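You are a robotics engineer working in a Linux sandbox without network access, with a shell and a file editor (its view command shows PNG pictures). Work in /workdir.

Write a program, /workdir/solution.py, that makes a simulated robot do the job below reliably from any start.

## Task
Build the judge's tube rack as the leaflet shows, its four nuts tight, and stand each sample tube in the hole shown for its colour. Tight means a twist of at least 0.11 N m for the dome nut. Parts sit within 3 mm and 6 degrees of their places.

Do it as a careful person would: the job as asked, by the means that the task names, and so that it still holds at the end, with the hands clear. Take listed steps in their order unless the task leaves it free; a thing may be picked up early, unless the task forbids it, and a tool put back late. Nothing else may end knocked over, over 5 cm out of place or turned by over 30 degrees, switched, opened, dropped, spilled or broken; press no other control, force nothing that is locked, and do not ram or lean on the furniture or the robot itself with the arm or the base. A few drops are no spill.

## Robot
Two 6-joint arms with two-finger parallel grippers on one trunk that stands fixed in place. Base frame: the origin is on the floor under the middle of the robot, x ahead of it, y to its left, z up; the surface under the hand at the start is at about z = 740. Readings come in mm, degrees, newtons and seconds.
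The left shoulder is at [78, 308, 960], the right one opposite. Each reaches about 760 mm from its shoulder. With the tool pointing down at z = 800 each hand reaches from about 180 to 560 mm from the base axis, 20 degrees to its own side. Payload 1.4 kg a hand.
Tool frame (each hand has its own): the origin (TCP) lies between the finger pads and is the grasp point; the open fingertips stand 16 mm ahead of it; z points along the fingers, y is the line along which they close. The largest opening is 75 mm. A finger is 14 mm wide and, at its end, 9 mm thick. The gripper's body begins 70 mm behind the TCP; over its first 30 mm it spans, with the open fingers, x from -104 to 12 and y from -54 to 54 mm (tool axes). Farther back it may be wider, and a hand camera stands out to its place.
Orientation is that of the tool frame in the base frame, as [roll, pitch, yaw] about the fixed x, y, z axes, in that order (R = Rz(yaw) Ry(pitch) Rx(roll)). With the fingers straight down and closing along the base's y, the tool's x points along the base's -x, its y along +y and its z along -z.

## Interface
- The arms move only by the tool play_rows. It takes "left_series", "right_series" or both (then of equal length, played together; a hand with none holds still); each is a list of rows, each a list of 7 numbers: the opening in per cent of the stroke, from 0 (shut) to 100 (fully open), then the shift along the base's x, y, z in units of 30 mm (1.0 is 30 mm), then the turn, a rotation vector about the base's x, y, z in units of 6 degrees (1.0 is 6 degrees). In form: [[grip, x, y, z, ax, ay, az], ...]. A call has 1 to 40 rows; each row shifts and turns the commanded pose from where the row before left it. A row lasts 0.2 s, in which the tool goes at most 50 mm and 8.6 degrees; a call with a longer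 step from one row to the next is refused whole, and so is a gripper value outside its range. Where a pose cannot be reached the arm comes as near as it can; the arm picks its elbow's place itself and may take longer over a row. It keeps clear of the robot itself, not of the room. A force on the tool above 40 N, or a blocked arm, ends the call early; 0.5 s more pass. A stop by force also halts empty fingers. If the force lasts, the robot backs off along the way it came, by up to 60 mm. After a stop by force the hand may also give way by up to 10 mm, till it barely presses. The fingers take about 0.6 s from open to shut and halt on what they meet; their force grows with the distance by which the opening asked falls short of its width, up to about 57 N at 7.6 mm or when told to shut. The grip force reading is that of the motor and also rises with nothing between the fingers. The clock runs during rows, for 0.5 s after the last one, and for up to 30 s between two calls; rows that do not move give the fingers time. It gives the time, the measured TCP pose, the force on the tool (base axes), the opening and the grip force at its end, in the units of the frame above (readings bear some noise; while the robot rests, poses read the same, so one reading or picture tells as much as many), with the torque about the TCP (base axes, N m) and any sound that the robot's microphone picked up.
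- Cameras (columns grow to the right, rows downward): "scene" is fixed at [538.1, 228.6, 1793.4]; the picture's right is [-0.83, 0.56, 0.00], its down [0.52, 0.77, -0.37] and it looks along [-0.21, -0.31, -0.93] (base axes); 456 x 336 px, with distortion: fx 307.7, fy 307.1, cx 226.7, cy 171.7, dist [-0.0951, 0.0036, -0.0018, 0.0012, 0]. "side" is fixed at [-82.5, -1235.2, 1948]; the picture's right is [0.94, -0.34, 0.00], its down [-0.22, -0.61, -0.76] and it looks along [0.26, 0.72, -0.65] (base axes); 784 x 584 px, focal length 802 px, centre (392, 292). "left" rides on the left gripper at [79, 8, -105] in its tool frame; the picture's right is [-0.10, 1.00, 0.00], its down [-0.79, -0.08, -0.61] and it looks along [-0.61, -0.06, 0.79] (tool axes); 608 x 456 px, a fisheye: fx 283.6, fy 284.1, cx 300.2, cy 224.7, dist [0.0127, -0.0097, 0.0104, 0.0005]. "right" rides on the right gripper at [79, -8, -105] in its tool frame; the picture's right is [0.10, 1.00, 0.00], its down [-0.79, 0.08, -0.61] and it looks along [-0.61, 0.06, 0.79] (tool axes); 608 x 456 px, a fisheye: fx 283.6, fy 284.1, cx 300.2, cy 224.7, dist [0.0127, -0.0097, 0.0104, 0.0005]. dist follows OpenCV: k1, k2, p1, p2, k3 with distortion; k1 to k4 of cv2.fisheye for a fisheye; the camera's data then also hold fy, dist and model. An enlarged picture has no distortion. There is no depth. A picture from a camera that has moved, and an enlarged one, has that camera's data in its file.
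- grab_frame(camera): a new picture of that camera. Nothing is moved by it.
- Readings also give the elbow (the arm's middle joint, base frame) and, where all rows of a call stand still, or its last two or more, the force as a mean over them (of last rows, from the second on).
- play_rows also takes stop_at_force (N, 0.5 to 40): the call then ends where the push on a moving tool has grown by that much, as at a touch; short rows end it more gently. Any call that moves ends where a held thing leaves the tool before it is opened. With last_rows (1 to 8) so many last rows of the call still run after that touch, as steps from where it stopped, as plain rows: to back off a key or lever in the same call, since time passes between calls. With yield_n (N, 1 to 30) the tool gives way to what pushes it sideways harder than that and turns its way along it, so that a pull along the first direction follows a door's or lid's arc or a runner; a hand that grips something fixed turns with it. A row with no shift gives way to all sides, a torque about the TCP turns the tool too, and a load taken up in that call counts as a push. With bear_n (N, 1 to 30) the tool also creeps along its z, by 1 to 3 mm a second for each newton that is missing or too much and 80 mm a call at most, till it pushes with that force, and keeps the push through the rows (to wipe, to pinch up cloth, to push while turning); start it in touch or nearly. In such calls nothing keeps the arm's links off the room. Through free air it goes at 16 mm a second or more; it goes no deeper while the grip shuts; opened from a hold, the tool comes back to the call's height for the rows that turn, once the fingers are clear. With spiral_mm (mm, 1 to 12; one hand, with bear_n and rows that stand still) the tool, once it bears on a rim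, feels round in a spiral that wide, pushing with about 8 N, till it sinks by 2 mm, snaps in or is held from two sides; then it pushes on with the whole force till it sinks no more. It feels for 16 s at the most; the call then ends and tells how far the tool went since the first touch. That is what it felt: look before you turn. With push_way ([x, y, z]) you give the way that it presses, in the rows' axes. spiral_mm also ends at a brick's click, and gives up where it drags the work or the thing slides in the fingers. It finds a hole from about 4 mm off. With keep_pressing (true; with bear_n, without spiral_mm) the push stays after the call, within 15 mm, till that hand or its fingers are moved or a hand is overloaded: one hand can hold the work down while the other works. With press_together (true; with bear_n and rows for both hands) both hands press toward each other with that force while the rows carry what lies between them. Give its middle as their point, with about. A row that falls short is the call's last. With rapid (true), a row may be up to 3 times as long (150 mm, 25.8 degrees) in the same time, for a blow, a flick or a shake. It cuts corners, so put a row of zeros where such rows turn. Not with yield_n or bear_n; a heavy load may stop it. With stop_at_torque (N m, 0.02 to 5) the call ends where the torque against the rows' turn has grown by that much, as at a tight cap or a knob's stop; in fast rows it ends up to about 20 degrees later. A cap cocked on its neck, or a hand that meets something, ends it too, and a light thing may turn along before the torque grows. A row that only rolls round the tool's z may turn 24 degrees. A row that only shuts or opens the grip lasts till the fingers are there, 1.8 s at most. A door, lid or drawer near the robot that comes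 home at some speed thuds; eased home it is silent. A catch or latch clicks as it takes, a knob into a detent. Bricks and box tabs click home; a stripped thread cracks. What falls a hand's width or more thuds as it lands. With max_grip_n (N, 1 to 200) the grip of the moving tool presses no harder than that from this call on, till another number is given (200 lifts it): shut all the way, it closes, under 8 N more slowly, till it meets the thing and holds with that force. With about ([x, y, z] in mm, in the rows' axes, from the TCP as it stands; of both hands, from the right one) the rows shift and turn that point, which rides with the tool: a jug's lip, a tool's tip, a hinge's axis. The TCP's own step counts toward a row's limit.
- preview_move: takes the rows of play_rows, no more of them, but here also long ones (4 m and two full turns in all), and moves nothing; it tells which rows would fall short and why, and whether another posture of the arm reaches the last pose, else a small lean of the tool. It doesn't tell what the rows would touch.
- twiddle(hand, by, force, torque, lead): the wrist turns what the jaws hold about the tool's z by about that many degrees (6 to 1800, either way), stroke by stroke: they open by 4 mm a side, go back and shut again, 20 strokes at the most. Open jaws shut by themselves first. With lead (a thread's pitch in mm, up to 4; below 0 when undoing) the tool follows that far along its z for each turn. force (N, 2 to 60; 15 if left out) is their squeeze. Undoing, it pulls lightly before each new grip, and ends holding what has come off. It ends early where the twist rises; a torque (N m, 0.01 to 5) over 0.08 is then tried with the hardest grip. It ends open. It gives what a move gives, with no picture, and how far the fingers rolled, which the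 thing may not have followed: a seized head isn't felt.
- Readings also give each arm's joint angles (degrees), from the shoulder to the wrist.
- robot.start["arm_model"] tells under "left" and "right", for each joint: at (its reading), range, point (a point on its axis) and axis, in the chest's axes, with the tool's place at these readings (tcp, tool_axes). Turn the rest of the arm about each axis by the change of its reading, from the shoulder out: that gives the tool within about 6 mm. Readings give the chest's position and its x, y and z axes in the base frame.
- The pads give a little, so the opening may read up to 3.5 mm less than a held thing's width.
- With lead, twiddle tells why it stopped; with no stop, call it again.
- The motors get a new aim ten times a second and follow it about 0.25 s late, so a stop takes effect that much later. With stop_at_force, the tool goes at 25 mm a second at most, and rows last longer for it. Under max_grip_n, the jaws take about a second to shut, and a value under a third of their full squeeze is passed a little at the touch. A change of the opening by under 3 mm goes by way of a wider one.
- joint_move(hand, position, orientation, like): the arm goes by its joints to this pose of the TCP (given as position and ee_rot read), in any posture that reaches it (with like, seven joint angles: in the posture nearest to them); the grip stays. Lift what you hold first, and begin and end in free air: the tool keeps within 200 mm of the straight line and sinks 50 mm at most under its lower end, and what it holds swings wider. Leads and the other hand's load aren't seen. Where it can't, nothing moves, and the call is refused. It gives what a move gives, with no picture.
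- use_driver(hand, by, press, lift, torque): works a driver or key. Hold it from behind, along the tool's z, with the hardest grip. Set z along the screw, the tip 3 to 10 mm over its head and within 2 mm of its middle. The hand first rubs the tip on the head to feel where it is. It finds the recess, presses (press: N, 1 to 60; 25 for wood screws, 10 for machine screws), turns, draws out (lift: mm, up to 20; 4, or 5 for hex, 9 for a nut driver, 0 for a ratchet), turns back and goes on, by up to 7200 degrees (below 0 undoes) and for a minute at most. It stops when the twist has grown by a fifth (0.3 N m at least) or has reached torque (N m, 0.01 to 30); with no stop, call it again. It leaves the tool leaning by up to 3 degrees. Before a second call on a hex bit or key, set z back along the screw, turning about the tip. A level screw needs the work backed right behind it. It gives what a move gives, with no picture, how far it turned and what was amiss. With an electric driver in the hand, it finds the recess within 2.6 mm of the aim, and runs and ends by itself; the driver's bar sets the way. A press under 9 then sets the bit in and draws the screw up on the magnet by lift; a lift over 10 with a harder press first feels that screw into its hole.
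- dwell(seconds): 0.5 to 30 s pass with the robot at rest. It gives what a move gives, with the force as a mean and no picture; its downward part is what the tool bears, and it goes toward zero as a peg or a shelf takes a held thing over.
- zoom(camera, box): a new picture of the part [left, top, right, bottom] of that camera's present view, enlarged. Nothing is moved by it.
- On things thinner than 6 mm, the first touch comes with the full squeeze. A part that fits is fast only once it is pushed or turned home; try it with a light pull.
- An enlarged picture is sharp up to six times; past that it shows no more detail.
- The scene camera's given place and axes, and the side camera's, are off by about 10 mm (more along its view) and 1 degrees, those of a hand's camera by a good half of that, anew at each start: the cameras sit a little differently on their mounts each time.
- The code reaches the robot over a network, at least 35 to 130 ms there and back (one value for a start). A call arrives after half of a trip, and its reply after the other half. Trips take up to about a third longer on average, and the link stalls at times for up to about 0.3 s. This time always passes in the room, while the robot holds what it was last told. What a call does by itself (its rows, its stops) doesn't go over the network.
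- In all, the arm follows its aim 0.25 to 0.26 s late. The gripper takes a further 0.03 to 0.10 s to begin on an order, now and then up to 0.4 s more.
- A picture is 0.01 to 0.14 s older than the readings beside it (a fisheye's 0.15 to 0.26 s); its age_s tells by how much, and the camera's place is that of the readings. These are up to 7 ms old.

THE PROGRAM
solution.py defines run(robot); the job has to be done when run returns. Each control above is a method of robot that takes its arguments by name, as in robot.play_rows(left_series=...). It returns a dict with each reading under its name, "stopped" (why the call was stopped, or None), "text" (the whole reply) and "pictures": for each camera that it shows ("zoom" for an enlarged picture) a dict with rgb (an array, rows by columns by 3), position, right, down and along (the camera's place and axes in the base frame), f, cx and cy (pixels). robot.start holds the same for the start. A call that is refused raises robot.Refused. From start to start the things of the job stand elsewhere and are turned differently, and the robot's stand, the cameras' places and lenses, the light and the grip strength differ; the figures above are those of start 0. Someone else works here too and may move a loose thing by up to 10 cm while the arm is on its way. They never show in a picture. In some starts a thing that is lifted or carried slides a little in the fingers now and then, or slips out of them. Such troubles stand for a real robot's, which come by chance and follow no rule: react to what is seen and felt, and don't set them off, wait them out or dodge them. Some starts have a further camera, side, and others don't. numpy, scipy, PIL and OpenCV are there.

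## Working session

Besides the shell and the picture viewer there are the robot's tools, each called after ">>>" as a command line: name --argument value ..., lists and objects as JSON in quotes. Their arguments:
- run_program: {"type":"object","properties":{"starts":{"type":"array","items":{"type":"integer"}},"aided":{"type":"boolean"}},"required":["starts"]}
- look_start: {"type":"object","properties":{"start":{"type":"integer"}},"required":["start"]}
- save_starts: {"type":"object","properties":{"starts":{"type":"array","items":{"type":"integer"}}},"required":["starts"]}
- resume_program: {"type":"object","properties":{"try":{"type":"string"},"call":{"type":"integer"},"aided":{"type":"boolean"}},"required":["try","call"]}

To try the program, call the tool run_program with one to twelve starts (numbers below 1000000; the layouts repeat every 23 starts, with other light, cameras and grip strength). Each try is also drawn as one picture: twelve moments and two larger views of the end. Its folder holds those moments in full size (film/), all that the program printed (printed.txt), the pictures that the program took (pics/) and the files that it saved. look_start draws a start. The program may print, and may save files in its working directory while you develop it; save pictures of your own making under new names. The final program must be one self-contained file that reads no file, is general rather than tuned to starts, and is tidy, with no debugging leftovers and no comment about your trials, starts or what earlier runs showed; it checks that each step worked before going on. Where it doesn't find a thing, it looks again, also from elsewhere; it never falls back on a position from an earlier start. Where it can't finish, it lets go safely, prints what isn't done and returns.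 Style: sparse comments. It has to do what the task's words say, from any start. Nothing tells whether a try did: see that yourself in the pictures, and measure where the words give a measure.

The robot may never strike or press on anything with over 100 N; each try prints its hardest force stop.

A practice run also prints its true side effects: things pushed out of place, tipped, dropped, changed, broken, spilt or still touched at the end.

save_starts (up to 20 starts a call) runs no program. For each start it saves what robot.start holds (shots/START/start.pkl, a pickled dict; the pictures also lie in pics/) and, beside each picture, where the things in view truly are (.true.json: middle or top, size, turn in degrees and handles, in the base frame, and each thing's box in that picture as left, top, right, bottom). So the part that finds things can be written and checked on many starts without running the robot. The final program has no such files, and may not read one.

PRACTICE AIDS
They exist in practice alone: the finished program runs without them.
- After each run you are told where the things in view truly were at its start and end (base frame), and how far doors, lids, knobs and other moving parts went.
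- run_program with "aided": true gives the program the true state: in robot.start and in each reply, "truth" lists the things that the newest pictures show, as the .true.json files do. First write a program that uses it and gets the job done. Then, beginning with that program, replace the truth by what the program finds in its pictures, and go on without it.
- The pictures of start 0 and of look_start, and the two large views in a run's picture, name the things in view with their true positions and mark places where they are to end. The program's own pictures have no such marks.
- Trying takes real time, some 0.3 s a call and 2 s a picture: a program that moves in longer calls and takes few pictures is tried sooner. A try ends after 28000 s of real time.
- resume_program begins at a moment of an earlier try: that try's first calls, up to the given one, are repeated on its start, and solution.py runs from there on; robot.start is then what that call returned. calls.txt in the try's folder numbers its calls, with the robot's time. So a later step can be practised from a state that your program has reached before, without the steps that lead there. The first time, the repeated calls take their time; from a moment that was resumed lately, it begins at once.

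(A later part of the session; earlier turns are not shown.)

View /workdir/dev/v.png

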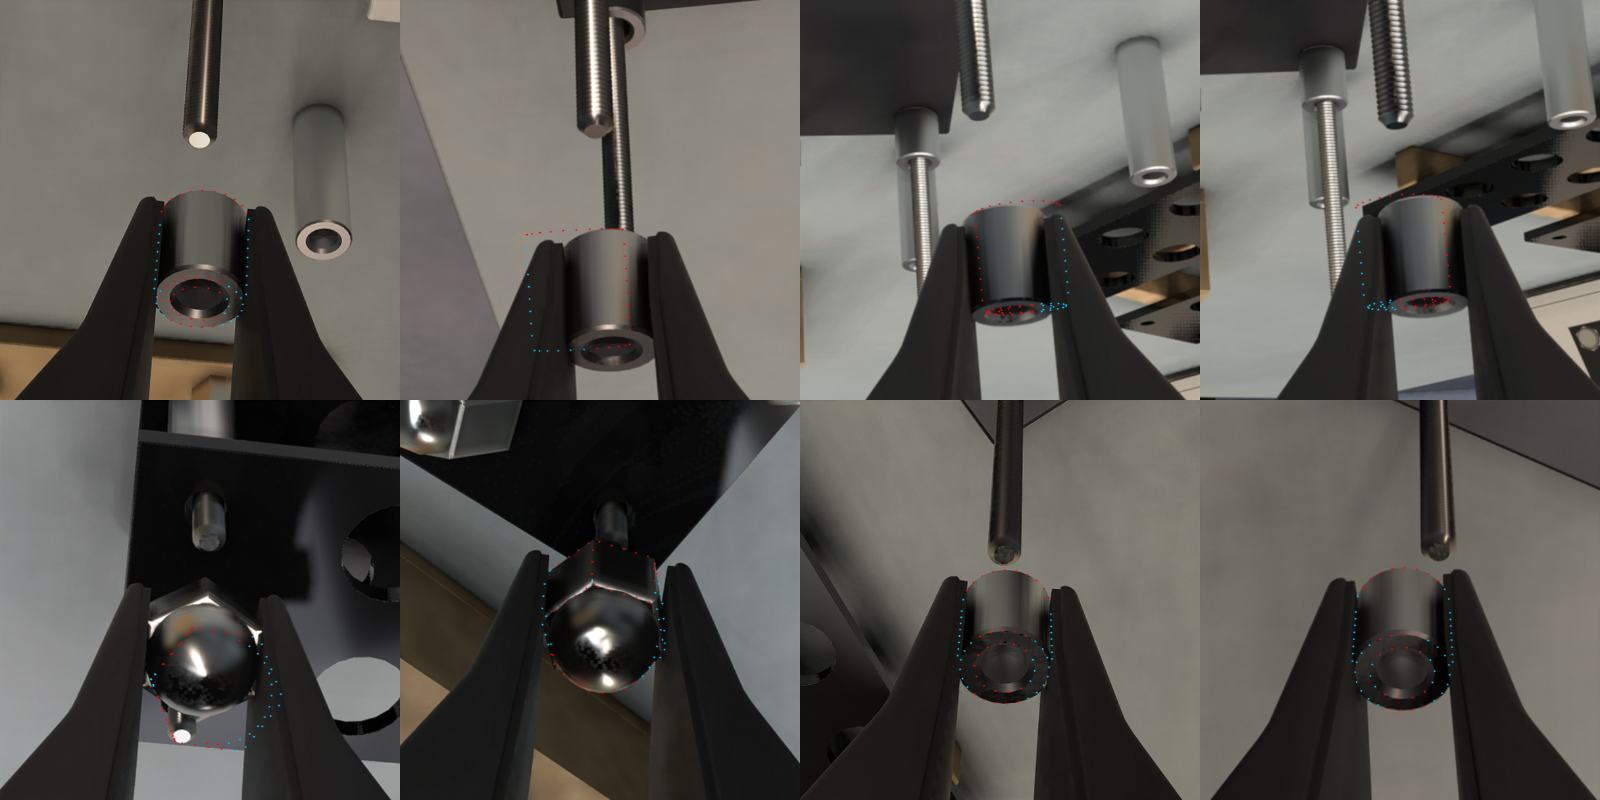

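```bash
cd /workdir; wc src/*.py; cat src/h_plan.py
```

```text
   216   1125   7774 src/a_geom.py
   352   2106  15821 src/b_vision.py
   158    827   6942 src/c_hand.py
   139    782   6268 src/d_room.py
   223   1219  10586 src/e_calib.py
   211   1331  10527 src/f_find.py
   232   1414  11946 src/g_scene.py
   383   2737  19638 src/h_plan.py
   589   3358  27994 src/i_work.py
   156    710   6875 src/j_job.py
  2659  15609 124371 total


# ---------------------------------------------------------------- choosing grasps

HALF_TURN = flat((0, 0, 0), np.pi)


class Hold:
    """A way of gripping a thing: the tool's pose in the thing's axes, and the thing's width between the fingers.

    A rough hold only serves to bring the thing nearer and to set it down as it was.
    """

    def __init__(self, point, axes, width, cost, force=25, pad=11, gaps=(18, 10), rough=False):
        self.tool = frame(point, axes) @ frame((0, 0, -pad))
        self.width, self.cost, self.force, self.gaps, self.rough = width, cost, force, gaps, rough

    def poses(self, thing):
        """The poses in which the thing may be taken to be."""
        stretched = thing.kind == "nut" and not thing.lying and self.tool[2, 2] > -0.6
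        return alike(Thing("short", thing.pose) if stretched else thing)


def pad_height(lean, pad=11):
    """How far the middle of the pads is above the fingers' lowest corner."""
    return (16 - pad) * np.cos(lean * DEG) + 6.7 * abs(np.sin(lean * DEG))


def base_holds():
    """By a rod, with the fingers closing toward the weight."""
    return [Hold(rod + EZ * 50, facing(np.arctan2(rod[1], rod[0]) + (side + skew) * DEG, lean * DEG), 5,
                 abs(skew) / 15 + abs(lean - 30) / 40, 60, 6, (24,))
            for rod in RODS for side in (90, -90) for skew in (0, -20, 20, -40, 40) for lean in (10, 30, 45)]


def plate_holds(depth):
    """Across its width, or by two of its large holes."""
    edges = [Hold((x, 0, pad_height(lean) - depth), facing(0, lean * DEG), 58, abs(lean) / 50 + abs(x) / 60, 40, gaps=(15,))
             for x in (0, -20) for lean in (-15, 0, 15, 30, 45)]
    return edges + [Hold((a + b) / 2, facing(90 * DEG, lean * DEG), 14, 2.5 + abs(lean - 40) / 30, 40,
                         16 + (6.7 * np.sin(lean * DEG) - min(depth, 6)) / np.cos(lean * DEG), (13,))
                    for a, b in zip(HOLES[2::2], HOLES[::2]) for lean in (20, 35, 45, 52)]


def standing_holds(kind):
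    """From above, and leaning ever farther out. At the end of its reach the hand rolls, to lift its camera off the table."""
    width, low = 2 * SIZES[kind][1], {"short": 3, "long": 24, "nut": 1.5, "tube": 99}[kind]
    options = [(lean, low, 11) for lean in (0, 12, 25, 36, 46, 54, -15, -28)]
    options += {"short": [(57, 6.5, 13)], "nut": [(56.5, 5, 13)], "long": [(61.5, 24, 13), (64, 29, 14)], "tube": [(62, 99, 11)]}[kind]
    found = [Hold(EZ * (low + pad_height(lean, pad)), facing(0, lean * DEG), width, (lean / 45) ** 2 + pad - 11, pad=pad)
             for lean, low, pad in options]
    stretches = () if kind == "tube" else ((58, 20), (60, 27), (61.5, 32), (63, 36), (64.3, 40), (66.5, 45))
    for (lean, roll), side, pad in itertools.product(stretches, (1, -1), (9, 12)):
        axes = facing(0, lean * DEG, side * roll * DEG)
        height = 0.3 + 18 * (kind == "long") - ((hand_points(width + 10) - EZ * pad) @ axes[2]).min()
        found.append(Hold(EZ * height, axes, width, roll / 4 + 2 * (pad - 9), pad=pad, gaps=(10,), rough=True))
    return found


def lying_holds(kind):
    """Slanting along the part, so that it can be stood up, or else from its side or its ends."""
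    (length, radius), along = SIZES[kind], {"short": 8, "long": 29, "nut": 6, "tube": 102}[kind]
    found = [Hold((-np.sign(lean) * (1 + pad_height(90 - abs(lean)) - radius), 0, along), facing(0, lean * DEG), 2 * radius, 1)
             for lean in (-50, -42, -35, 53, 60)]
    for lean, ends in itertools.product((0, 25, 42, 54), (0, 1)[:1 + (kind != "tube")]):
        for heading in (90, -90) if ends else (0, 180):
            axes = turn(EY * 90 * DEG) @ facing(heading * DEG, lean * DEG)
            found.append(Hold((1 + pad_height(lean) - radius, 0, length / 2 if ends else min(along, 0.65 * length)), axes,
                              length if ends else 2 * radius, 2 + ends + (lean / 45) ** 2, rough=True))
    return found


def holds(thing):
    if thing.kind == "base":
        return base_holds()
    if thing.kind == "plate":
        return plate_holds(7 if thing.place[2] > TABLE + 14 else 3.8)
    return lying_holds(thing.kind) if thing.lying else standing_holds(thing.kind)


def alike(thing):
    """The poses that look the same as a thing's own."""
    if thing.kind == "base":
        return [thing.pose]
    if thing.kind == "plate":
        return [thing.pose, thing.pose @ HALF_TURN]
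    if thing.lying:
        spin = np.arctan2(thing.pose[2, 1], thing.pose[2, 0])
        ends = [np.eye(4), frame(EZ * SIZES[thing.kind][0], turn(EX * np.pi))][:1 + (thing.kind in ("short", "long"))]
        return [thing.pose @ flat((0, 0, 0), spin + half) @ end for half in (0, np.pi) for end in ends]
    spins = [a + off for a in range(0, 360, 60) for off in (-12, 0, 12)] if thing.kind == "nut" else range(0, 360, 10)
    return [thing.pose @ flat((0, 0, 0), a * DEG) for a in spins]


class Stance:
    """A thing's pose with a hand on it, what that costs, and how far above its seat the hand has to stop."""

    def __init__(self, cost=np.inf, pose=None, opening=None, drop=0):
        self.cost, self.pose, self.opening, self.drop = cost, pose, opening, drop


def posture_cost(hand, M, spare=0.5):
    q, short = hand.model.guess(M)
    room = joint_room(q) / DEG
    if short > -spare or room < 1:
        return np.inf, q
    shunned = sum(cost for other, cost in hand.shunned if abs(other - q).max() < 14 * DEG)
    return (max(0, 22 - room) / 14) ** 2 + max(0, 1 + short / 25) + 0.2 * norm(q[4:]) + shunned, q


def hidden(hand, M, point, relief):
    return relief.headroom(np.linspace(point, apply(M, hand.model.mount[:3, 3]), 30)[4:], 2) <= 0


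def best_stance(hand, tool, poses, relief, openings, drops=(0,), limit=np.inf, spare=0.5, rise=75, watched=True):
    """The cheapest of a thing's poses for a hand whose tool has a given pose in the thing's axes.

    The arm must have reach to spare there, and as far above as it has to rise.
    """
    best = Stance(limit)
    postures = [(*posture_cost(hand, pose @ tool, spare), pose) for pose in poses]
    for cost, q, pose in sorted(postures, key=lambda posture: posture[0]):
        if watched and cost < best.cost:
            cost += 4 * hidden(hand, shifted(pose @ tool, EZ * 45), apply(pose @ tool, EZ * 11), relief)
        for drop, (k, opening) in itertools.product(drops, enumerate(openings)):
            extra = cost + drop / 25 + 0.8 * k
            if extra >= best.cost:
                continue
            margin = clearance(hand, q, relief, opening, tool=shifted(pose @ tool, EZ * drop), close=True)
            total = extra + {14: 0, 6: 0.3, 2: 1.2, 0: 3, -1: np.inf}[margin]
            if total < best.cost and posture_cost(hand, shifted(pose @ tool, EZ * rise), spare)[0] < 50:
                best = Stance(total, pose, opening, drop)
    return best if best.pose is not None else Stance()


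class Goal:
    """Where a thing is to go: its pose, in the rack's axes if it goes there."""
    DROPS = {"short": (0, 15, 30, 45), "long": (0, 15), "tube": (1, 6, 12)}

    def __init__(self, scene, thing, pose, on_rack=False):
        self.scene, self.kind, self.local, self.on_rack = scene, thing.kind, pose, on_rack
        self.drops = self.DROPS.get(self.kind, (0,)) if on_rack else (0, 2, 4, 6)
        self.relief = scene.relief(thing, spared=pose[:3, 3] if on_rack else None)

    @property
    def pose(self):
        return self.scene.rack.pose @ self.local if self.on_rack else self.local

    @property
    def entry(self):
        """How far above its seat the thing meets the rods or its hole."""
        return {"plate": ROD_TIP + 4, "tube": 60}.get(self.kind, ROD_TIP) - self.local[2, 3]

    def stance(self, hand, tool, width, lying=False, limit=np.inf):
        if lying:
            side = flat((0, 0, 0), np.pi) @ frame((SIZES[self.kind][0] / 2, 0, SIZES[self.kind][1]), turn(-EY * 90 * DEG))
            poses = [self.pose @ flat((0, 0, 0), a * DEG) @ side for a in range(0, 360, 15)]
        else:
            poses = alike(Thing("short" if self.kind == "nut" else self.kind, self.pose))
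        lean = -np.arcsin(np.clip(tool[2, 0], -1, 1)) / DEG * (self.on_rack and self.kind in SMALL)
        if lean > 38:
            return Stance()
        slant = max(0, lean - 29, -lean - 35) / 6
        spare, rise = (10, self.entry + 22) if self.on_rack else (6, 60)
        stance = best_stance(hand, tool, poses, self.relief, [width + (20 if self.kind == "base" else 7)], self.drops,
                             limit - slant, spare, rise, not self.on_rack)
        stance.cost += slant
        return stance


class Plan:
    def __init__(self, cost=np.inf, thing=None, hand=None, hold=None, pick=None, goal=None, end=None):
        self.cost, self.thing, self.hand, self.hold, self.pick, self.goal, self.end = cost, thing, hand, hold, pick, goal, end


def pickings(hands, thing, relief):
    """The ways of picking a thing up, the cheapest first."""
    found = []
    for hold, hand in itertools.product(holds(thing), hands):
        if norm((thing.middle - hand.root)[:2]) < 800:
            pick = best_stance(hand, hold.tool, hold.poses(thing), relief, [hold.width + gap for gap in hold.gaps])
            if pick.pose is not None:
                found.append(Plan(hold.cost + 0.3 * hand.parked + pick.cost, thing, hand, hold, pick))
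    return sorted(found, key=lambda plan: plan.cost)


def plan_move(picks, goal, limit=np.inf):
    """The best of some ways of picking a thing up, to take it to its goal in one move."""
    best = Plan(limit)
    for plan in picks:
        if plan.cost < best.cost and not (plan.hold.rough and goal.on_rack):
            end = goal.stance(plan.hand, plan.hold.tool, plan.hold.width, plan.hold.rough and plan.thing.lying, best.cost - plan.cost)
            if end.pose is not None:
                best = Plan(plan.cost + end.cost, plan.thing, plan.hand, plan.hold, plan.pick, goal, end)
    return best if best.hand else Plan()


@contextlib.contextmanager
def supposing(thing, pose):
    real, thing.pose = thing.pose, pose
    yield
    thing.pose = real


def spans(hands, points):
    """How far points are from each arm's shoulder, seen from above."""
    return np.array([norm((points - hand.root)[..., :2], axis=-1) for hand in hands])


def spaced(poses, count, distance):
    """The first of some poses on the table that differ from each other."""
    chosen = []
    while len(poses) and len(chosen) < count:
        chosen.append(poses[0])
        poses = poses[norm(poses[:, :2, 3] - poses[0, :2, 3], axis=1) + 100 * norm(poses[:, :2, 0] - poses[0, :2, 0], axis=1) > distance]
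    return chosen


def free_spots(scene, hands, thing):
    """Poses in which a thing could be set down on the table within easy reach, the best first."""
    spots, relief = grid(np.arange(250, 680, 15), np.arange(-450, 451, 15), (TABLE,)), scene.relief(thing)
    if thing.kind == "plate":
        poses = np.array([flat(spot + EZ * 4, a * DEG) for spot in spots[::2] for a in range(0, 180, 30)])
        room = relief.room(poses[:, None, :3, 3] + SLAB[::6, :3] @ poses[:, :3, :3].transpose(0, 2, 1)).min(1)
    else:
        poses = np.array([frame(spot) for spot in spots])
        room = relief.room(spots)
    places = poses[:, :3, 3]
    far = spans(hands, places)
    cost = np.maximum(75 - room, 0) / 15 + np.maximum(far.max(0) - 430, 0) / 60 + np.maximum(far.min(0) - 440, 0) / 30 \
        + np.maximum(320 - places[:, 0], 0) / 50
    usable = (room > (65 if thing.kind == "tube" else 24)) & scene.on_table(places, 100 if thing.kind == "plate" else 50)
    return spaced(poses[usable][cost[usable].argsort()], 30, 60)


def site_costs(hands, relief, poses):
    """How awkward it would be to build the rack in each of some poses, and how much room it would have."""
    def placed(points):
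        return poses[:, None, :3, 3] + points @ poses[:, :3, :3].transpose(0, 2, 1)
    rods = placed(RODS)
    far = spans(hands, rods)
    room = relief.room(placed(np.vstack([box_points((-74, -29, 0), (74, 29, 1), 20), grid((-30, 0, 30), (-43,), (0,))]))).min(1)
    tall = (relief.height(rods, 60) > TABLE + 80).mean(1)
    return (np.maximum(far.min(0).max(1) - 435, 0) / 14) ** 2 + np.maximum(far.max(0).mean(1) - 520, 0) / 45 + 2 * tall \
        + np.maximum(290 - rods[..., 0].min(1), 0) / 35 + np.maximum(50 - room, 0) / 25 + 0.7 * poses[:, 0, 0] ** 2, room


def plan_site(scene, hands):
    """A move of the base to where the hands can work on it much better, if there is one."""
    rack, relief = scene.rack, scene.relief(scene.rack)
    plates = [(plate, pickings(hands, plate, scene.relief(plate))) for plate in scene.loose if plate.kind == "plate"]

    def plates_cost(pose):
        with supposing(rack, pose):
            return sum(min(plan_move(picks, Goal(scene, plate, frame(EZ * 18), True)).cost, 9) for plate, picks in plates) / 2

    poses = np.array([flat(place, a * DEG) for place in grid(np.arange(250, 500, 12), np.arange(-400, 401, 15), (BASE_TOP,))
                      for a in range(0, 360, 15)])
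    costs, room = np.hstack([site_costs(hands, relief, some) for some in np.array_split(poses, 20)])
    best = Plan(site_costs(hands, relief, rack.pose[None])[0][0] + plates_cost(rack.pose) - 1.5)
    usable = (room > 18) & scene.on_table(poses[:, :3, 3], 80) & (costs < best.cost)
    picks = pickings(hands, rack, relief)
    for pose in spaced(poses[usable][costs[usable].argsort()], 60, 50):
        cost = site_costs(hands, relief, pose[None])[0][0] + apart(pose, rack.pose)[1] / 2
        plan = plan_move(picks, Goal(scene, rack, pose), best.cost - cost)
        plan.cost += cost + (plates_cost(pose) if plan.hand else 0)
        best = plan if plan.cost < best.cost else best
    return best


def plan_detour(scene, hands, thing, picks, goal=None):
    """A move of a thing to a free spot, from where it is easier to take to its goal."""
    best = Plan()
    for rank, spot in enumerate(free_spots(scene, hands, thing)):
        plan = plan_move(picks, Goal(scene, thing, spot), best.cost - rank / 3)
        if plan.hand and goal:
            with supposing(thing, plan.end.pose):
                plan.cost += min(plan_move(pickings(hands, thing, scene.relief(thing)), goal).cost, 30)
        plan.cost += rank / 3
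        best = plan if plan.cost < best.cost else best
        if best.cost < picks[0].cost + 3 + rank / 2:
            break
    return best


def plan_part(scene, hands, pairs):
    """The best move toward getting one of some things onto its seat: straight there, or to a handier place first."""
    picks = {thing: pickings(hands, thing, scene.relief(thing)) for thing in dict(pairs)}
    best = Plan()
    for rank, (thing, seat) in enumerate(pairs):
        if best.cost < 5 and not np.array_equal(seat, pairs[rank - 1][1]):
            break
        plan = plan_move(picks[thing], Goal(scene, thing, frame(seat), True), best.cost)
        best = plan if plan.hand else best
    for thing, seat in dict(pairs[::-1]).items():
        if picks[thing] and picks[thing][0].cost + 4 < best.cost and (thing.kind != "tube" or thing.lying):
            plan = plan_detour(scene, hands, thing, picks[thing], Goal(scene, thing, frame(seat), True))
            plan.cost += 2.5
            best = plan if plan.cost < best.cost else best
    return best if best.hand else plan_clearing(scene, hands, [thing for thing in picks if not picks[thing]])


def plan_clearing(scene, hands, things):
    """A move that takes a small part out of the way of one of some things."""
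    for thing in things:
        others = sorted((other for other in scene.loose if other.kind in SMALL and other is not thing),
                        key=lambda other: norm(other.place - thing.place))
        for count, other in enumerate(others[:5], 1):
            cleared = copy.copy(scene)
            cleared.loose = [kept for kept in scene.loose if kept not in others[:count]]
            picks = pickings(hands, thing, cleared.relief(thing)) and pickings(hands, other, scene.relief(other))
            if picks:
                return plan_detour(scene, hands, other, picks)
    return Plan()


def plan_view(scene, hands, point):
    """A hand and a pose from which its camera sees a point from near by."""
    relief, options = scene.relief(), []
    for hand, heading, lean, height in itertools.product(hands, range(0, 360, 20), (0, 20, 40, 55), (75, 110, 150)):
        M = frame(point + EZ * height, facing(heading * DEG, lean * DEG)) @ frame((0, 0, -lean / 2))
        cost, q = posture_cost(hand, M)
        options.append((cost + lean / 40 + height / 40 + 0.3 * hand.parked, hand, M, q))
    for cost, hand, M, q in sorted(options, key=lambda option: option[0]):
        if cost < np.inf and clearance(hand, q, relief, 50, tool=M) == MARGINS[0] and not hidden(hand, M, point + EZ * 12, relief):
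            return hand, M
    raise Lost("a place cannot be seen from near by")


def plan_lookout(hand, M, slab, relief, opening, load=None):
    """A pose near a given one, and turned like it, from which the camera has a good view of a slab."""
    lens = copy.copy(hand.lens)
    lens.tool, lens.opening, lens.pose = M, opening, M @ hand.model.mount
    mask_hand(lens, load)
    options = []
    for offset in grid(range(-90, 91, 30), range(-90, 91, 30), (0, 35, 70)):
        pose = shifted(slab.pose, -offset)
        shown = lens.shows(lens.project(apply(pose, seen_from(lens, pose, slab.outline)[:, :3])))
        steepness = unit(lens.pose[:3, 3] - pose[:3, 3])[2]
        options.append((min(shown.mean(), 0.85) + min(steepness, 0.55) - norm(offset) / 700, shifted(M, offset)))
    for _, lookout in sorted(options, key=lambda option: -option[0]):
        cost, q = posture_cost(hand, lookout, 3)
        if cost < 8 and clearance(hand, q, relief, opening, load, lookout) == MARGINS[0]:
            return lookout
    return M


def plan_touch(scene, hand):
    """A pose in which the fingertips rest on a bare spot of the table."""
    relief = scene.relief()
    spots = grid(np.arange(300, 540, 20), np.arange(-100, 420, 20) * hand.side, (TABLE,))
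    spots = spots[(relief.room(spots) > 35) & scene.on_table(spots, 50)]
    for spot in sorted(spots, key=lambda spot: norm(spot[:2] - (420, 150 * hand.side))):
        M = frame(spot + EZ * 16, facing(np.arctan2(*(spot - hand.root)[1::-1])))
        cost, q = posture_cost(hand, M)
        if cost < 2 and clearance(hand, q, relief, 20, tool=shifted(M, EZ), close=True) == MARGINS[0]:
            return M
    return None


NUT_GAP = 24


def nut_grip(foot, heading, height):
    """The tool over a nut's seat, with the fingertips at a height above it."""
    return frame(foot + EZ * (16 + height), facing(heading))


def plan_strokes(scene, hands, nut):
    """The hand that can best turn a nut, and the first and last heading of its swing."""
    foot = apply(scene.rack.pose, nut.place)
    relief, best = scene.relief(nut, spared=nut.place), (-np.inf, None, 0, 0)
    for hand in hands:
        ahead, run = np.arctan2(*(foot - hand.root)[1::-1]), []
        for heading in ahead + np.arange(110, -111, -10) * DEG:
            M = nut_grip(foot, heading, 0.5)
            cost, q = posture_cost(hand, M)
            free = cost < 3.5 and clearance(hand, q, relief, NUT_GAP, tool=M, close=True) >= 0
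            run = (run + [(heading, cost)])[-19:] if free else []
            worth = len(run) - 4 * np.mean([cost for _, cost in run] or [0])
            if len(run) > 6 and worth > best[0]:
                best = (worth, hand, run[0][0], run[-1][0])
    return best[1:]
```

```bash
cd /workdir; cat src/i_work.py | head -330
```

```text
# ---------------------------------------------------------------- looking round

VIEWS = {  # x, y, z, heading, lean, roll
    "left": [(340, 140, 950, 50, -15, 20), (270, 160, 960, -15, 25, -20), (250, -50, 925, 0, 25, -5),
             (470, -90, 955, 0, 35, -30), (530, 50, 930, 10, 30, 15), (460, 80, 985, -60, 25, 0),
             (500, 180, 945, -35, 50, 30), (550, 70, 940, -60, 40, 35), (390, 320, 965, -90, -20, 25),
             (530, 440, 955, -30, 20, 15), (490, 430, 925, -45, 40, 5), (330, 460, 965, -65, 5, 15),
             (320, 460, 960, -35, 25, 30), (230, 460, 945, -20, 40, -5)],
    "right": [(470, -330, 935, 65, 35, 25), (360, -470, 950, 30, 50, -15), (440, -470, 930, 65, 15, -5),
              (470, -310, 930, 85, -20, -30), (420, -190, 940, 90, 25, -20), (510, -260, 940, 75, 40, -5),
              (510, -320, 1000, 55, 35, -35), (560, -140, 940, 65, 45, -30), (490, 40, 950, 25, 30, 30),
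              (420, 40, 955, -10, 30, -35), (380, 30, 1020, 30, 25, 10), (360, 10, 935, 55, 45, 15),
              (260, 30, 945, -5, 30, -25), (270, -110, 935, 0, 30, 15)]}


def parking(hand):
    return frame((270, 470 * hand.side, 990), facing(hand.side * 30 * DEG))


def look_round(hand, offset):
    pictures = []
    for view in VIEWS[hand.name]:
        with contextlib.suppress(Trouble):
            hand.swing([hand.joints(frame(view[:3] + offset, facing(*np.array(view[3:]) * DEG)))], still=3)
            pictures.append(hand.look())
    hand.swing([hand.joints(parking(hand))])
    return pictures


def locate_resting(picture, pose, outline, reach, play=1.0):
    """Fits the outline of a thing that rests on level ground, whose height is known within some play."""
    ground = frame(pose[:3, 3])
    score, moved = locate(picture, [ground], moved_outline(outline, inv(ground) @ pose), reach, (4, 4, play, 0.1, 0.1, 15), ground)
    return score, moved @ inv(ground) @ pose


def search_part(picture, place, kind, lying):
    """How well a kind of part that rests near a place explains a close look, and in which pose."""
    half, reach = EZ * SIZES[kind][0] / 2, 17 if lying and kind == "long" else 9
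    poses = [shifted(pose, place) for pose in resting_poses(kind, lying)]
    trials = [slide(picture, [pose], OUTLINES[kind], reach, round(0.4 * picture.scale(place), 1)) for pose in poses]
    found = []
    for pose, _ in sorted(trials, key=lambda trial: -trial[1])[:3]:
        middle = picture.at_height(picture.project(apply(pose, half)), apply(poses[0], half)[2])
        found.append(locate_resting(picture, shifted(pose, middle - apply(pose, half)), OUTLINES[kind], 1))
    return best_of(found)


def examine_part(picture, part, scene):
    """Tells from a close look what a small part is and how it rests."""
    grounds = {scene.ground(point) for point in corners(frame(part.middle), 9, 9)}
    found = []
    for lying in (part.lying, not part.lying):
        for z, kind in itertools.product(grounds, SMALL):
            place = picture.at_height(picture.project(np.r_[part.middle[:2], scene.ground(part.middle)]), z)
            score, pose = search_part(picture, place, kind, lying)
            found.append((score + 0.06 * (kind != "short") - 0.05 * lying, kind, pose, z))
        score, kind, pose, z = best_of(found)
        if score > 0.76:
            break
    if score < 0.57:
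        raise Lost("a small part is not where it was")
    part.kind, part.pose, part.ground = kind, pose, z
    part.settle()


def examine_tube(picture, tube):
    score, pose = locate_resting(tube.channel(picture), tube.pose, tube.outline, 8, 2.5)
    if score < 0.35:
        raise Lost("a tube is not where it was")
    tube.pose = pose


def examine_slab(picture, slab):
    """Measures anew where the rack or a loose plate is. A faint match counts only close to where it was."""
    resting = flat((*slab.place[:2], BASE_TOP if slab.kind == "base" else slab.place[2]), yaw_of(slab.pose))
    deeper = unit(slab.place - picture.pose[:3, 3])

    def search(reach, poses):
        return locate(picture, poses, slab.outline, reach, (3 * reach, 3 * reach, 3, 0.7, 0.7, reach), resting)

    found = [search(4, [shifted(resting, deeper * depth)]) for depth in (0, -4, 4, -9, 9)]
    if best_of(found)[0] < 0.68:
        found += [search(20, [shifted(resting @ flat((0, 0, 0), (a + b) * DEG), deeper * depth) for b in (-4, 0, 4)])
                  for a in (0, -12, 12) for depth in (0, -12, 12)]
    found = [(score, pose) for score, pose in found
             if score > 0.55 or score > 0.35 and np.all(np.less(apart(pose, resting), (6, 2.5 * DEG)))]
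    if not found:
        raise Lost(f"the {slab.kind} is not where it was")
    slab.pose = best_of(found)[1]


def examine_again(picture, thing, eye):
    """Settles the place of a thing that was just seen from elsewhere, which left its distance in doubt."""
    axes = frame(thing.middle, Rotation.align_vectors([unit(thing.middle - eye)], [EZ])[0].as_matrix())
    outline = moved_outline(thing.outline, inv(axes) @ thing.pose)
    score, moved = locate(thing.channel(picture), [axes], outline, 3, (1.2, 1.2, 3, 0.3, 0.3, 0.3), axes)
    if score < 0.2:
        raise Lost(f"a {thing.kind} is no longer where it was")
    if score > 0.55 and apart(moved, axes)[0] < 6:
        thing.pose = moved @ inv(axes) @ thing.pose


def examine_held(picture, thing, held):
    """Measures how a thing sits in the fingers, where it may have slid. Returns its pose in the tool's axes, or None."""
    view, deeper = thing.channel(picture), unit(held[:3, 3] - picture.hand.model.mount[:3, 3])
    spread = (2, 2, 1.5, 2, 2, 1.5) if thing.kind == "plate" else (1.5, 1.5, 1.5, 1.2, 1.2, 8)
    score, pose = best_of(locate(view, [picture.tool @ shifted(held, deeper * depth)], thing.outline, 2, spread)
                          for depth in (0, -2, 2))
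    if score < 0.65 and thing.kind != "tube":
        slid = [frame(EZ * 11, turn(EY * a * DEG)) @ frame(-EZ * 11) @ shifted(held, deeper * depth)
                for a in (0, -6, 6, -14, 14) for depth in (-5, 0, 5)]
        other, elsewhere = best_of(locate(view, [picture.tool @ trial], thing.outline, 8, spread) for trial in slid)
        if other > max(score + 0.08, 0.58):
            score, pose = other, elsewhere
    return inv(picture.tool) @ pose if score > 0.5 else None


def examine_tip(picture, tip):
    """By how much a rod's tip is off from where the rack's outline puts it."""
    score, fitted = locate(picture, [frame(tip)], tip_outline, 2.5, (1.5, 1.5, 1.5, 0.1, 0.1, 0.1), frame(tip))
    return (fitted[:3, 3] - tip) * (score > 0.5)


def examine_seat(hand, rack, part):
    """Whether a part is seen in its place on the rack, and the pose in which it is seen."""
    pose = rack.pose @ part.pose
    if part.kind == "plate":
        score, fitted = locate(mask_hand(hand.look()), [pose], part.outline, 2, (2, 2, 4, 3, 3, 1), pose)
        return score > 0.48 and abs(apply(inv(pose) @ fitted, RODS)[:, 2]).max() < 8, fitted
    picture = mask_hand(hand.zoom(apply(pose, EZ * (105 if part.kind == "tube" else SIZES[part.kind][0] / 2)), 30))
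    if part.kind == "nut":
        trials = [pose @ flat(EZ * z, a * DEG) for a in range(0, 60, 10) for z in (0.5, 2.5, 4.5)]
        score, fitted = locate(picture, trials, part.outline, 1.5, (1, 1, 1.5, 2, 2, 10))
        return score > 0.5, fitted
    score, fitted = locate(part.channel(picture), [pose], part.outline, 5 if part.kind == "tube" else 2, (2, 2, 1, 1, 1, 1), pose)
    if part.kind != "tube":
        rival, beside = vote([picture], flat(pose[:3, 3]), part.outline, 15)
        if norm(beside[:3, 3] - pose[:3, 3]) > 6.5 and locate_resting(picture, beside, part.outline, 1)[0] > score + 0.08:
            return False, beside
    return score > 0.45, fitted


# ---------------------------------------------------------------- picking and placing

def clear_above(hand, M, relief, opening, load=None, least=0):
    """The lowest pose above a given one that has room all round, or else the highest in reach."""
    found = M
    for height in range(10, 260, 10):
        cost, q = posture_cost(hand, shifted(M, EZ * height))
        if cost == np.inf:
            break
        found = shifted(M, EZ * height)
        if height >= least and clearance(hand, q, relief, opening, load, found) == MARGINS[0]:
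            break
    return found


def short_of(hand, M):
    return hand.tool[2, 3] - M[2, 3]


PECKS = [[(0, 0), (1.5, 0), (-1.5, 0), (3, 0), (-3, 0)],  # toward the camera, and across
         [(0, 0), (0, 1.5), (0, -1.5), (2, 0), (-2, 0)],
         [(0, 0), (2, 2), (-2, -2), (2, -2), (-2, 2)]]


class Spanner:
    """A hand that stands over a nut to turn it, between a first and a last heading."""
    SIXTH, HEIGHT = 60 * DEG, 4

    def __init__(self, hand, nut, foot, flats, first, last):
        self.hand, self.nut, self.foot, self.last = hand, nut, foot, last
        self.heading, self.lead = first - (first - flats) % self.SIXTH, np.zeros(3)

    def pose(self, heading, height=HEIGHT):
        return nut_grip(self.foot, heading, height)

    def settle(self):
        """Lowers the open fingers round the nut, and feels for the plate with them."""
        hand = self.hand
        hand.glide(self.pose(self.heading, 25))
        hand.trim(self.pose(self.heading, 25), 1.0, 2)
        off = hand.touch(self.pose(self.heading, 0))
        if off > 7.5:
            raise Trouble("the fingers met a nut on their way down")
        self.foot = self.foot + EZ * np.clip(off, -3, 5)
        hand.glide(self.pose(self.heading), 10)

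    def arc(self, opening, end, pace, push=0, **options):
        """Sets the fingers and swings to a heading, with the command pushed down beyond the nut."""
        hand = self.hand
        hand.grip = opening
        shares = eased(int(abs(end - self.heading) / (pace * DEG)) + 1)
        poses = [shifted(hand.as_read(hand.joints(self.pose(a))), self.lead - push * EZ)
                 for a in self.heading + (end - self.heading) * shares]
        stopped = hand.play([hand.aim] + poses, 1, rapid=pace > 8, **options)
        self.heading = end + wrap(yaw_of(hand.tool) - np.pi - end - 1.5) + 1.5 if stopped else end
        self.lead *= not stopped
        return stopped

    def shift(self, heading):
        """Takes a new grip on the flats that are next to a heading, inside the swing."""
        sixths = (heading - self.heading) / self.SIXTH
        return self.arc(NUT_GAP, self.heading + self.SIXTH * np.trunc(sixths + 0.02 * np.sign(sixths)), 18)

    def stroke(self):
        """Turns the nut on with a light grip. Returns why the arm stopped, if it did."""
        start, miss = self.heading, self.hand.tool[:3, 3] - self.pose(self.heading)[:3, 3]
        push = 2 if 1.5 < self.nut.turns < 7.5 else 3.5
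        stopped = self.arc(0, self.last, 8, push, max_grip_n=20, stop_at_torque=0.1)
        self.nut.turns += (start - self.heading) / (2 * np.pi)
        self.lead = np.clip(self.lead - miss / 2 * (not stopped), -6, 6)
        return stopped

    def twist(self, count):
        twists = [self.hand.twist]
        while len(twists) < count:
            self.hand.play([], 1)
            twists.append(self.hand.twist)
        return np.mean(twists)

    def tighten(self, idle):
        """Turns the nut with the hardest grip, leaning on the rack so that it stays. Returns whether the nut got tight."""
        tight, first = False, self.heading
        self.hand.fingers(0, 200, 3)
        while not tight and self.heading - 4 * DEG > max(self.last, first - 45 * DEG):
            if self.arc(0, self.heading - 4 * DEG, 6, 7):
                raise Trouble("the arm was stopped")
            tight = self.twist(1) - idle > 0.17 and self.twist(4) - idle > 0.2
        self.arc(0, self.heading + 1.5 * DEG, 6)
        return tight


class Worker:
    def __init__(self, robot):
        self.hands = [Hand(robot, name) for name in ("left", "right")]
        self.scene, self.calibration = Scene(), Calibration(self.hands)
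        self.surveys = 0
        self.hand = self.thing = self.taken = None
        self.held = self.grasped = self.gripped = None

    @property
    def load(self):
        """Points on the held thing in the tool's axes. The heavy base is given room to sag."""
        if self.thing is None:
            return None
        return apply(self.held, box_points((-82, -50, -35), (82, 37, 0), 12) if self.thing.kind == "base" else self.thing.body)

    def carry(self, stopped=None):
        """Checks that a move ran to its end, and that what the hand held is still in it."""
        if self.thing and stopped:
            self.hand.play([], 4)
        if self.thing and self.hand.opening < self.gripped / 3:
            kind, self.thing = self.thing.kind, None
            raise Lost(f"a {kind} slipped out of the fingers")
        if stopped:
            raise Trouble("the arm was stopped")

    def above(self, hand, M, least=0):
        return clear_above(hand, M, self.scene.relief(self.thing), max(hand.grip, hand.opening), self.load, least)

    def rise(self, hand, least=0):
        self.carry(hand.glide(self.above(hand, hand.tool, least)))

    def go(self, hand, M):
        stopped = travel(hand, M, self.scene.relief(self.thing), self.load)
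        self.carry(stopped or apart(hand.tool, M)[0] > (40 if self.thing is self.scene.rack else 18))

    def park(self, hand):
        if not hand.parked:
            self.rise(hand)
            self.go(hand, parking(hand))
            hand.parked = True

    def use(self, hand):
        for other in self.hands:
            if other is not hand:
                self.park(other)
        self.hand, hand.parked = hand, False

    def survey(self):
        """Looks over the table with both hands' cameras, from a little elsewhere each time."""
        for hand in self.hands:
            if self.scene.rack:
                self.park(hand)
            hand.grip, hand.parked = STROKE, True
            hand.swing([hand.joints(parking(hand))])
        offset = turn(EZ * 2.4 * self.surveys) @ np.array([22, 0, 12]) * (self.surveys > 0)
        pictures = [picture for hand in self.hands for picture in look_round(hand, offset)]
        self.surveys += 1
        self.take_in(pictures)

    def take_in(self, pictures):
        if self.scene.rack:
            self.scene.take_in_slabs([mask_hand(picture) for picture in pictures])
        else:
            self.calibration.begin(pictures)
            self.calibration.refine(pictures, self.scene.take_in_slabs(pictures), 10)
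        if self.scene.rack:
            self.scene.take_in_rest(pictures)

    def feel_table(self, hand):
        """Touches the table with the fingertips, which tells the hand's height better than pictures do."""
        hand.grounded, M = True, plan_touch(self.scene, hand)
        if M is not None:
            self.use(hand)
            hand.grip = 20
            self.go(hand, self.above(hand, M, 30))
            self.carry(hand.glide(shifted(M, EZ * 12)))
            hand.trim(shifted(M, EZ * 12), 1.0, 2)
            off = hand.touch(M)
            self.rise(hand, 30)
            hand.model.lower(off * (-4.5 < off < 7))

    def view(self, point):
        hand, M = plan_view(self.scene, self.hands, point)
        self.use(hand)
        hand.grip = 50
        self.go(hand, M)
        hand.play([], 1)
        return hand

    def look_out(self, hand, slab, M):
        """Takes the hand to where it has a good view of a slab, near a given pose."""
        relief, opening = self.scene.relief(self.thing), max(hand.grip, hand.opening)
        self.go(hand, plan_lookout(hand, M, slab, relief, opening, self.load))
        self.carry(hand.play([], 1))
```

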